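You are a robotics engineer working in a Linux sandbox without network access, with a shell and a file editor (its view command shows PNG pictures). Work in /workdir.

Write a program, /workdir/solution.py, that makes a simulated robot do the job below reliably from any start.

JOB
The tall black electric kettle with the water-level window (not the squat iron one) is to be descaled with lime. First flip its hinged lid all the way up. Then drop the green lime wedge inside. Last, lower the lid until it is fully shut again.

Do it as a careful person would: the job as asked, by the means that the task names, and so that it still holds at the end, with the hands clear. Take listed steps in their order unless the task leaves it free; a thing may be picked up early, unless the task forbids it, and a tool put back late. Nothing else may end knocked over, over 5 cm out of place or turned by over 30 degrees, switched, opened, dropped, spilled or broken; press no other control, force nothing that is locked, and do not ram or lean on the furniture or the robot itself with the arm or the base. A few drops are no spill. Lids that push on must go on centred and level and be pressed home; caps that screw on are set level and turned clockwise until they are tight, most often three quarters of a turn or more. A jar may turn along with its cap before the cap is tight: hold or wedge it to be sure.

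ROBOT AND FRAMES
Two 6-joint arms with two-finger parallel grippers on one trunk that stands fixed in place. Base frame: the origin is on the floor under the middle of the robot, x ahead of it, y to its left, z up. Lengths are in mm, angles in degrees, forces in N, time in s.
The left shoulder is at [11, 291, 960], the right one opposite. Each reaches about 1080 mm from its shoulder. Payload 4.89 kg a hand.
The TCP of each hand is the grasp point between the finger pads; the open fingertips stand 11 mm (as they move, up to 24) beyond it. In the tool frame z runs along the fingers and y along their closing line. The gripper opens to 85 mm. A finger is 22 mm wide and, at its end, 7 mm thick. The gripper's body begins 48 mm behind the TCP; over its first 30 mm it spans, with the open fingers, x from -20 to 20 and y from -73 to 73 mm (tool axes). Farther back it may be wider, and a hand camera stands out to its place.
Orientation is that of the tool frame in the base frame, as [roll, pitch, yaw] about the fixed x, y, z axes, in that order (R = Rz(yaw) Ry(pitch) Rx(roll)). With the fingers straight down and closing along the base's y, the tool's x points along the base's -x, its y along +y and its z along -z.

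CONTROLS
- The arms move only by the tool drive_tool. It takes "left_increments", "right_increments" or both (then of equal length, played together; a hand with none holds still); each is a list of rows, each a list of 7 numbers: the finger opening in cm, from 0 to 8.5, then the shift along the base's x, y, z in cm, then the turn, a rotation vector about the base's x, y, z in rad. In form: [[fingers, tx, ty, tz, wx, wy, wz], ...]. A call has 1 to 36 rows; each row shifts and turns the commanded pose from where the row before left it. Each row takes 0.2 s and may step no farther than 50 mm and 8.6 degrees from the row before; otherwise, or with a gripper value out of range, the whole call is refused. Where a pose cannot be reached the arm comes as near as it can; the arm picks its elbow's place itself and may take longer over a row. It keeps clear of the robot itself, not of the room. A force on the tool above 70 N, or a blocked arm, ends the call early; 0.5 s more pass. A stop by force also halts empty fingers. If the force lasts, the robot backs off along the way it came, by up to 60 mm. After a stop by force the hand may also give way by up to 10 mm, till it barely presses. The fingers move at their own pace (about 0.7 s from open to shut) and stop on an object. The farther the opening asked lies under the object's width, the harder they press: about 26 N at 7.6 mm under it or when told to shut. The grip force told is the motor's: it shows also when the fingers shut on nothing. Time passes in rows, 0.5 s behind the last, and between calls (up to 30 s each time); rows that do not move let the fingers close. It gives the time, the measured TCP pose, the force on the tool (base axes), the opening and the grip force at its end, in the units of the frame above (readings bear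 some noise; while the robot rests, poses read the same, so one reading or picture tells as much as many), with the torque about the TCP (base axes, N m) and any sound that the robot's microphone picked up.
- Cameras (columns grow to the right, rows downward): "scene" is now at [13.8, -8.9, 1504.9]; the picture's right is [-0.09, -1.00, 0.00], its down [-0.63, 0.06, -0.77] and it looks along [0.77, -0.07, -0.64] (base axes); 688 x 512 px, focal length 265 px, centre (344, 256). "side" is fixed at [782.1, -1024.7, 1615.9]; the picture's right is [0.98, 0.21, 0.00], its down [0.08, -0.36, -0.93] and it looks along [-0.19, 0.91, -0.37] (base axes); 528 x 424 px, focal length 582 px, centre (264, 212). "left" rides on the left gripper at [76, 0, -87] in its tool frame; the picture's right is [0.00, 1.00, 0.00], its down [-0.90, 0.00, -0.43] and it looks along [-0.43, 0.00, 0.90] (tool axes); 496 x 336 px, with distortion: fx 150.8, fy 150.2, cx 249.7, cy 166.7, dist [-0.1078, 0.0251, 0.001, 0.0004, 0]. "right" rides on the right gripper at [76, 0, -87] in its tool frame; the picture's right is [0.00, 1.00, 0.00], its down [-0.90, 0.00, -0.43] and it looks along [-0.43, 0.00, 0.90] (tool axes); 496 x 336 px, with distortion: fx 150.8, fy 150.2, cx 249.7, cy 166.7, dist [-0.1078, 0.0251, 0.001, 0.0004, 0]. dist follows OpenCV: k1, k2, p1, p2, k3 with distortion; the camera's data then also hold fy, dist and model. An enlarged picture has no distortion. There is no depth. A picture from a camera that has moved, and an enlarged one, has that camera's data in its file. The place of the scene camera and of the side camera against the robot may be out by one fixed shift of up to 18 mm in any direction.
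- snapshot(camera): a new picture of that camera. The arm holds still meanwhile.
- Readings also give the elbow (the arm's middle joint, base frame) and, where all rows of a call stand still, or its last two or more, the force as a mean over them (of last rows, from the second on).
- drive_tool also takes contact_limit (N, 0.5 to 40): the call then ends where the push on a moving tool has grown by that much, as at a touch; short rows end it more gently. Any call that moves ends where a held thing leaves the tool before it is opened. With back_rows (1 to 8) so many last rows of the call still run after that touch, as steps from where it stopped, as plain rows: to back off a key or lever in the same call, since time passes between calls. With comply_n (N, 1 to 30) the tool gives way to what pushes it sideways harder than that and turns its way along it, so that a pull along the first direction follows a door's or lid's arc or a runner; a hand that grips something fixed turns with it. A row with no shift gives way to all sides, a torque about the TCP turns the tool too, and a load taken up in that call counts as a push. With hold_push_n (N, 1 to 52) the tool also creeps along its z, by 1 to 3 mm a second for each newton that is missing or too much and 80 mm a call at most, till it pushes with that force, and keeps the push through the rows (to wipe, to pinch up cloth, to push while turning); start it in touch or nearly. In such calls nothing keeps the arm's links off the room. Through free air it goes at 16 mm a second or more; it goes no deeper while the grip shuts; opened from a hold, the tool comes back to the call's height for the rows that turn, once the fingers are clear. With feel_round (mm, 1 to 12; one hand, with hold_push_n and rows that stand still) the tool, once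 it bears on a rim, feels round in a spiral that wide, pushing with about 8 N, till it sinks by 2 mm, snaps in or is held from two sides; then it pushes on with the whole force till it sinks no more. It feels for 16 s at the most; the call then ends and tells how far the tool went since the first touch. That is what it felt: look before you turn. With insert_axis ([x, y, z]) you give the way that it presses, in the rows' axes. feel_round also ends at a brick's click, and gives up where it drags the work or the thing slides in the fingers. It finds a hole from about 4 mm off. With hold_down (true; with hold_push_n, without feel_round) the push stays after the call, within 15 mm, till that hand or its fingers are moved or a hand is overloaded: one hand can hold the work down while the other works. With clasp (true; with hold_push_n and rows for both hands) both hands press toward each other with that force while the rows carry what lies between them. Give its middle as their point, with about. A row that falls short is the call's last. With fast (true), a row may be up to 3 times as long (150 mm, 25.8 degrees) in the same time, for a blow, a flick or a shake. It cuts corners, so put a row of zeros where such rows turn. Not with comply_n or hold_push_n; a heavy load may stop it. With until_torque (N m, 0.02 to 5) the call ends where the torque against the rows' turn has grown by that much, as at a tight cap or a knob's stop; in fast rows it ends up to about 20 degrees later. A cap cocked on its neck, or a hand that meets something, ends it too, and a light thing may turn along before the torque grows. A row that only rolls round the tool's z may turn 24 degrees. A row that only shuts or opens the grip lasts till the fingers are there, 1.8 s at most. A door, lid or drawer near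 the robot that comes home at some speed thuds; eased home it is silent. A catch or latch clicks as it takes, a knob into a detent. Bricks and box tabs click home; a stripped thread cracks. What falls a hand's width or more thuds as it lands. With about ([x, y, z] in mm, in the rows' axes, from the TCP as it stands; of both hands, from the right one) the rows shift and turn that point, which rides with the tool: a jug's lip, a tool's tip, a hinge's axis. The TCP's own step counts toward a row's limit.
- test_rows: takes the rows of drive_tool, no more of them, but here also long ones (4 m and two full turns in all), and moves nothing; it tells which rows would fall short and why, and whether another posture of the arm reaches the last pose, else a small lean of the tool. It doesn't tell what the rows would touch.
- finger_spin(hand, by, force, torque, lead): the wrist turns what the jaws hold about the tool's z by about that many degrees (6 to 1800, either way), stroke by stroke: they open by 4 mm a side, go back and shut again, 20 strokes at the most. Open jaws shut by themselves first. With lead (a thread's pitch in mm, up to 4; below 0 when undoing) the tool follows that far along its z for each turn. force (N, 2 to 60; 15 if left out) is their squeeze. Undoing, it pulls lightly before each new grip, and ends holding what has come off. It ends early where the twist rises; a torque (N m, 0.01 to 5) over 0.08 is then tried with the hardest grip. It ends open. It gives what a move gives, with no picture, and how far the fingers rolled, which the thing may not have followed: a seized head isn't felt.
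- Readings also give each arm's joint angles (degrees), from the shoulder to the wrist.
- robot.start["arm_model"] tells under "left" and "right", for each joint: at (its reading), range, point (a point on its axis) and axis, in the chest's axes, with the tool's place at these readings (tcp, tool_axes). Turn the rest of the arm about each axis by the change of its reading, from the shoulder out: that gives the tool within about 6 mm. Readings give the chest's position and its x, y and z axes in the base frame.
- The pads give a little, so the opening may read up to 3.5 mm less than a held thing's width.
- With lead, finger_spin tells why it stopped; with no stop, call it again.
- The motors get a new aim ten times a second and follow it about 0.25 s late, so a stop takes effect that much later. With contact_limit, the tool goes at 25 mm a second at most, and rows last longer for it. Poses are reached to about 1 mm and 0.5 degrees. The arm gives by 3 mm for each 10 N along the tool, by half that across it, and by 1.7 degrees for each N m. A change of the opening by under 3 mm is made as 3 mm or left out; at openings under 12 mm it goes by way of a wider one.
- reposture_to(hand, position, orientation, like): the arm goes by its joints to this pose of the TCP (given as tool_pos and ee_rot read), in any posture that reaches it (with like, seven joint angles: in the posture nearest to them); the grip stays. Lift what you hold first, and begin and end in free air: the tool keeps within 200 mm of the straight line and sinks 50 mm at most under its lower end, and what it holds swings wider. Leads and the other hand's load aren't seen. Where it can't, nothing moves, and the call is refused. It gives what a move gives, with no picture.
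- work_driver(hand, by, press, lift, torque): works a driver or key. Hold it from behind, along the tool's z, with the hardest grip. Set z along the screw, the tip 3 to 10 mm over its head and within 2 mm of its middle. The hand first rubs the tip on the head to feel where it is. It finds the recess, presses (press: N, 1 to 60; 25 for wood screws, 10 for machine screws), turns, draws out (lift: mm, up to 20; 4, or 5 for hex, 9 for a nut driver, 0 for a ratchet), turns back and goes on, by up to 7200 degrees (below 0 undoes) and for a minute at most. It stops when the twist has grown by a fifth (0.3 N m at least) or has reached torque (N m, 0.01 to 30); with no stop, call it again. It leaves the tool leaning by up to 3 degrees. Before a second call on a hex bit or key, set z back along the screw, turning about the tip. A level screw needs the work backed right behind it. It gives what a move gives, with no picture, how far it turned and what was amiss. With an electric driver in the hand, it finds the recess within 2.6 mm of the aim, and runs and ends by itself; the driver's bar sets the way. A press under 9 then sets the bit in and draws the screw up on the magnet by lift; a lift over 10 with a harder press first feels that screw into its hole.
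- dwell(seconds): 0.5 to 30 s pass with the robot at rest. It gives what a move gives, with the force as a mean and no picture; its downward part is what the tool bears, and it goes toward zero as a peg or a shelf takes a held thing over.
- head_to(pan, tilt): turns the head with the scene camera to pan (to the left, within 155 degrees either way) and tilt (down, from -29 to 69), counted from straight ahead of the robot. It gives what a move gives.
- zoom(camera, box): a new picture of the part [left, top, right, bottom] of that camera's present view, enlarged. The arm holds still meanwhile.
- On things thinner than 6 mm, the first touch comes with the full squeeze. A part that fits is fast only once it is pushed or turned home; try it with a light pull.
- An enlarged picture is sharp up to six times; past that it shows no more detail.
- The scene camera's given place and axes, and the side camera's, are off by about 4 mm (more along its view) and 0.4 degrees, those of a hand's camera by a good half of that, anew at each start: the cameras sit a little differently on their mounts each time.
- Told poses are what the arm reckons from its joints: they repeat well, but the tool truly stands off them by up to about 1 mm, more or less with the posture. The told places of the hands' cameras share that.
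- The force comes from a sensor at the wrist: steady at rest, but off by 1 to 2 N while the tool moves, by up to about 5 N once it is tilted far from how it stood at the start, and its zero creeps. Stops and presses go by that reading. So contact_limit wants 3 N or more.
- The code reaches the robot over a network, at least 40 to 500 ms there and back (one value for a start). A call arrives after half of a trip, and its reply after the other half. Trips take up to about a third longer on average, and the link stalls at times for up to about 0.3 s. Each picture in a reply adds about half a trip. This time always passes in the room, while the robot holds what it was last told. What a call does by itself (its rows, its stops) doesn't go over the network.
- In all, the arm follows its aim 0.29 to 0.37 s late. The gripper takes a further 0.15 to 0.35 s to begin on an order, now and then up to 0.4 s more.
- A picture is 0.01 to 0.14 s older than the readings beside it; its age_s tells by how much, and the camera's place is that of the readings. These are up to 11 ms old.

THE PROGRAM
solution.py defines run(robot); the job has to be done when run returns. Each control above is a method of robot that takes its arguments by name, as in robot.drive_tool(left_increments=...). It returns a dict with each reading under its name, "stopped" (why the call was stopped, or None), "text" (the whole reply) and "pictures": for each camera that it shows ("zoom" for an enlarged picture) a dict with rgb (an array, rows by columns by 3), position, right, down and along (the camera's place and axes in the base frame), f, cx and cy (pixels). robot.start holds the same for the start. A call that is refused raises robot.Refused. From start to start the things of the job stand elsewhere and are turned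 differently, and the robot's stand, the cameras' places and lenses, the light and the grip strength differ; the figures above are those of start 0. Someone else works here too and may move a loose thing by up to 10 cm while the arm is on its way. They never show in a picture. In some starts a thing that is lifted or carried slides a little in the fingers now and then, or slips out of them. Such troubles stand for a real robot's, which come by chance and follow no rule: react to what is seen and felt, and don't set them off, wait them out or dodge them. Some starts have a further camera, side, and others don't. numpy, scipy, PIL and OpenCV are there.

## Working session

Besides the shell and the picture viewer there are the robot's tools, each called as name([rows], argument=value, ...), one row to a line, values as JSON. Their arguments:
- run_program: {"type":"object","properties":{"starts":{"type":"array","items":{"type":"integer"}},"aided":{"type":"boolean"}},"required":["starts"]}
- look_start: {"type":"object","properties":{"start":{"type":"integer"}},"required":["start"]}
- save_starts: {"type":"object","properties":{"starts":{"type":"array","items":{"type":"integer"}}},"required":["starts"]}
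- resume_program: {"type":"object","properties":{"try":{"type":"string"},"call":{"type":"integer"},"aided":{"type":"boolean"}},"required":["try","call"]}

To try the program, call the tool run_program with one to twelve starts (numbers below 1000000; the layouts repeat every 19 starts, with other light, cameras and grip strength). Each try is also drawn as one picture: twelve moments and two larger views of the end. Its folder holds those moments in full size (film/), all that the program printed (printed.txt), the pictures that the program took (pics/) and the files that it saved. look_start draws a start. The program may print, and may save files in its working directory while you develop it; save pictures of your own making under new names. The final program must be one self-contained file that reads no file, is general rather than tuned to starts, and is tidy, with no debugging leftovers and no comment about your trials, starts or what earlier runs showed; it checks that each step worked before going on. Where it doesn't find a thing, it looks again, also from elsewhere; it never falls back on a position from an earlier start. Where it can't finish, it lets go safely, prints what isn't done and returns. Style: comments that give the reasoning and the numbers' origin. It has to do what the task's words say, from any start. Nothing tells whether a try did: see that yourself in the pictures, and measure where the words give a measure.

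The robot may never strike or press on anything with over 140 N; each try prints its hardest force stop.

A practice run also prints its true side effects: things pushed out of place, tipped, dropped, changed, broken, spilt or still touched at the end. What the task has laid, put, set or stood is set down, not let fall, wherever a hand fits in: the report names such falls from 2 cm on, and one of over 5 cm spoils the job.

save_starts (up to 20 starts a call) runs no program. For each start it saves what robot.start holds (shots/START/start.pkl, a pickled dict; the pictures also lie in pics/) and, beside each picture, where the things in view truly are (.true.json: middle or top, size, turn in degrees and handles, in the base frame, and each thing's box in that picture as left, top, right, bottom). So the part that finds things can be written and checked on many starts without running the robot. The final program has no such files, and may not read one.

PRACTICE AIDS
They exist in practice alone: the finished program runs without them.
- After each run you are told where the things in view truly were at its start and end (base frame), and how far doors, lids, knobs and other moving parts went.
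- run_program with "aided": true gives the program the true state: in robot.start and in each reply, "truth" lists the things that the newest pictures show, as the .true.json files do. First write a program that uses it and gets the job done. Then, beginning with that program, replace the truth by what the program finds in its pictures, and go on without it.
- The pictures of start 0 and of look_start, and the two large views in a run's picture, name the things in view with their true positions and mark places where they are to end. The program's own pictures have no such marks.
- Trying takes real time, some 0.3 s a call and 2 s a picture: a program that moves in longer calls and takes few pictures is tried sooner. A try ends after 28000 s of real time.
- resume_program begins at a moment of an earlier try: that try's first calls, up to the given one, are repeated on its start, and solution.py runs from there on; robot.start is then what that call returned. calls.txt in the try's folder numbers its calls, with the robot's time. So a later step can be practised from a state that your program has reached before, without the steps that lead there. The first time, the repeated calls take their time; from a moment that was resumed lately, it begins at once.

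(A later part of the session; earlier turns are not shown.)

View /tmp/slip233.png

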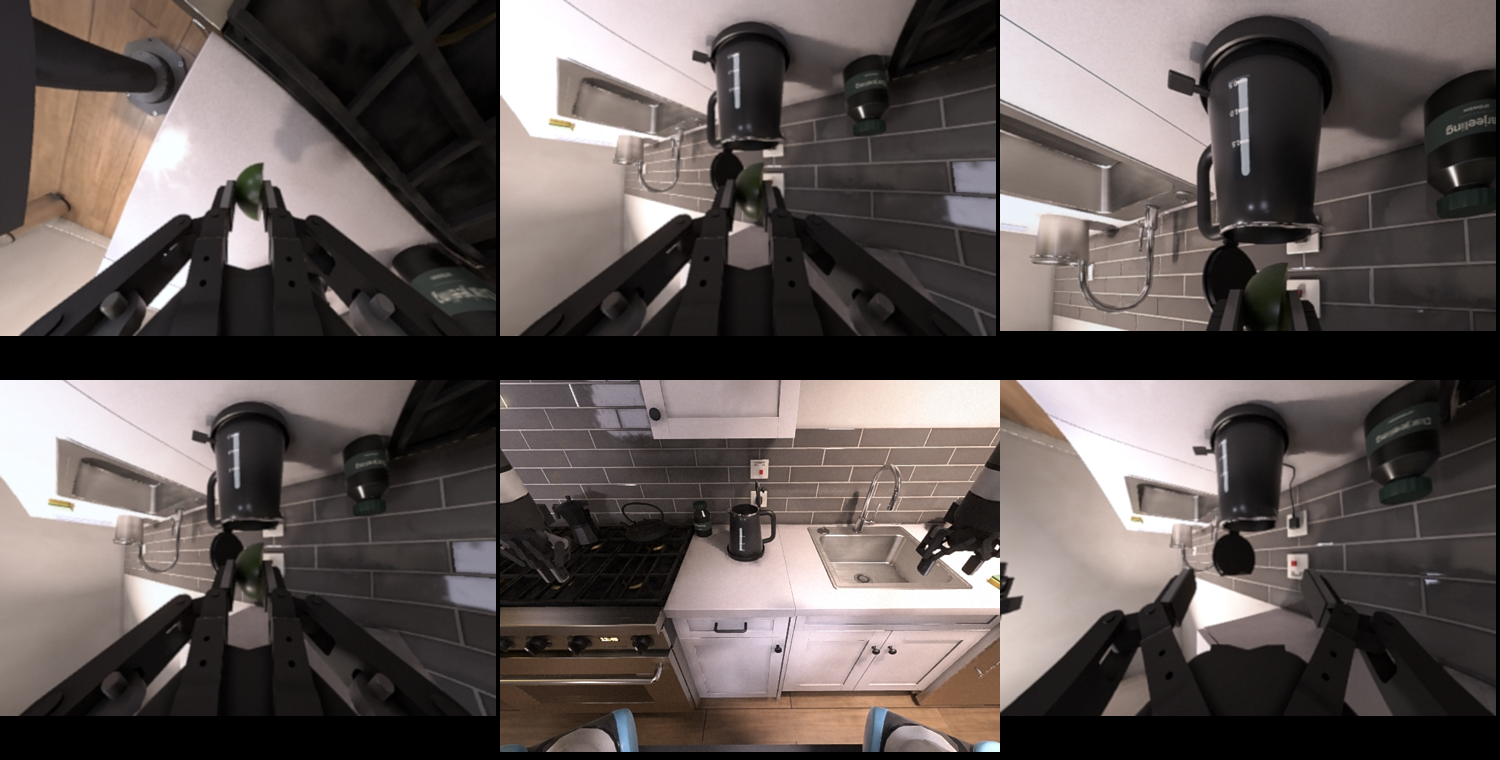

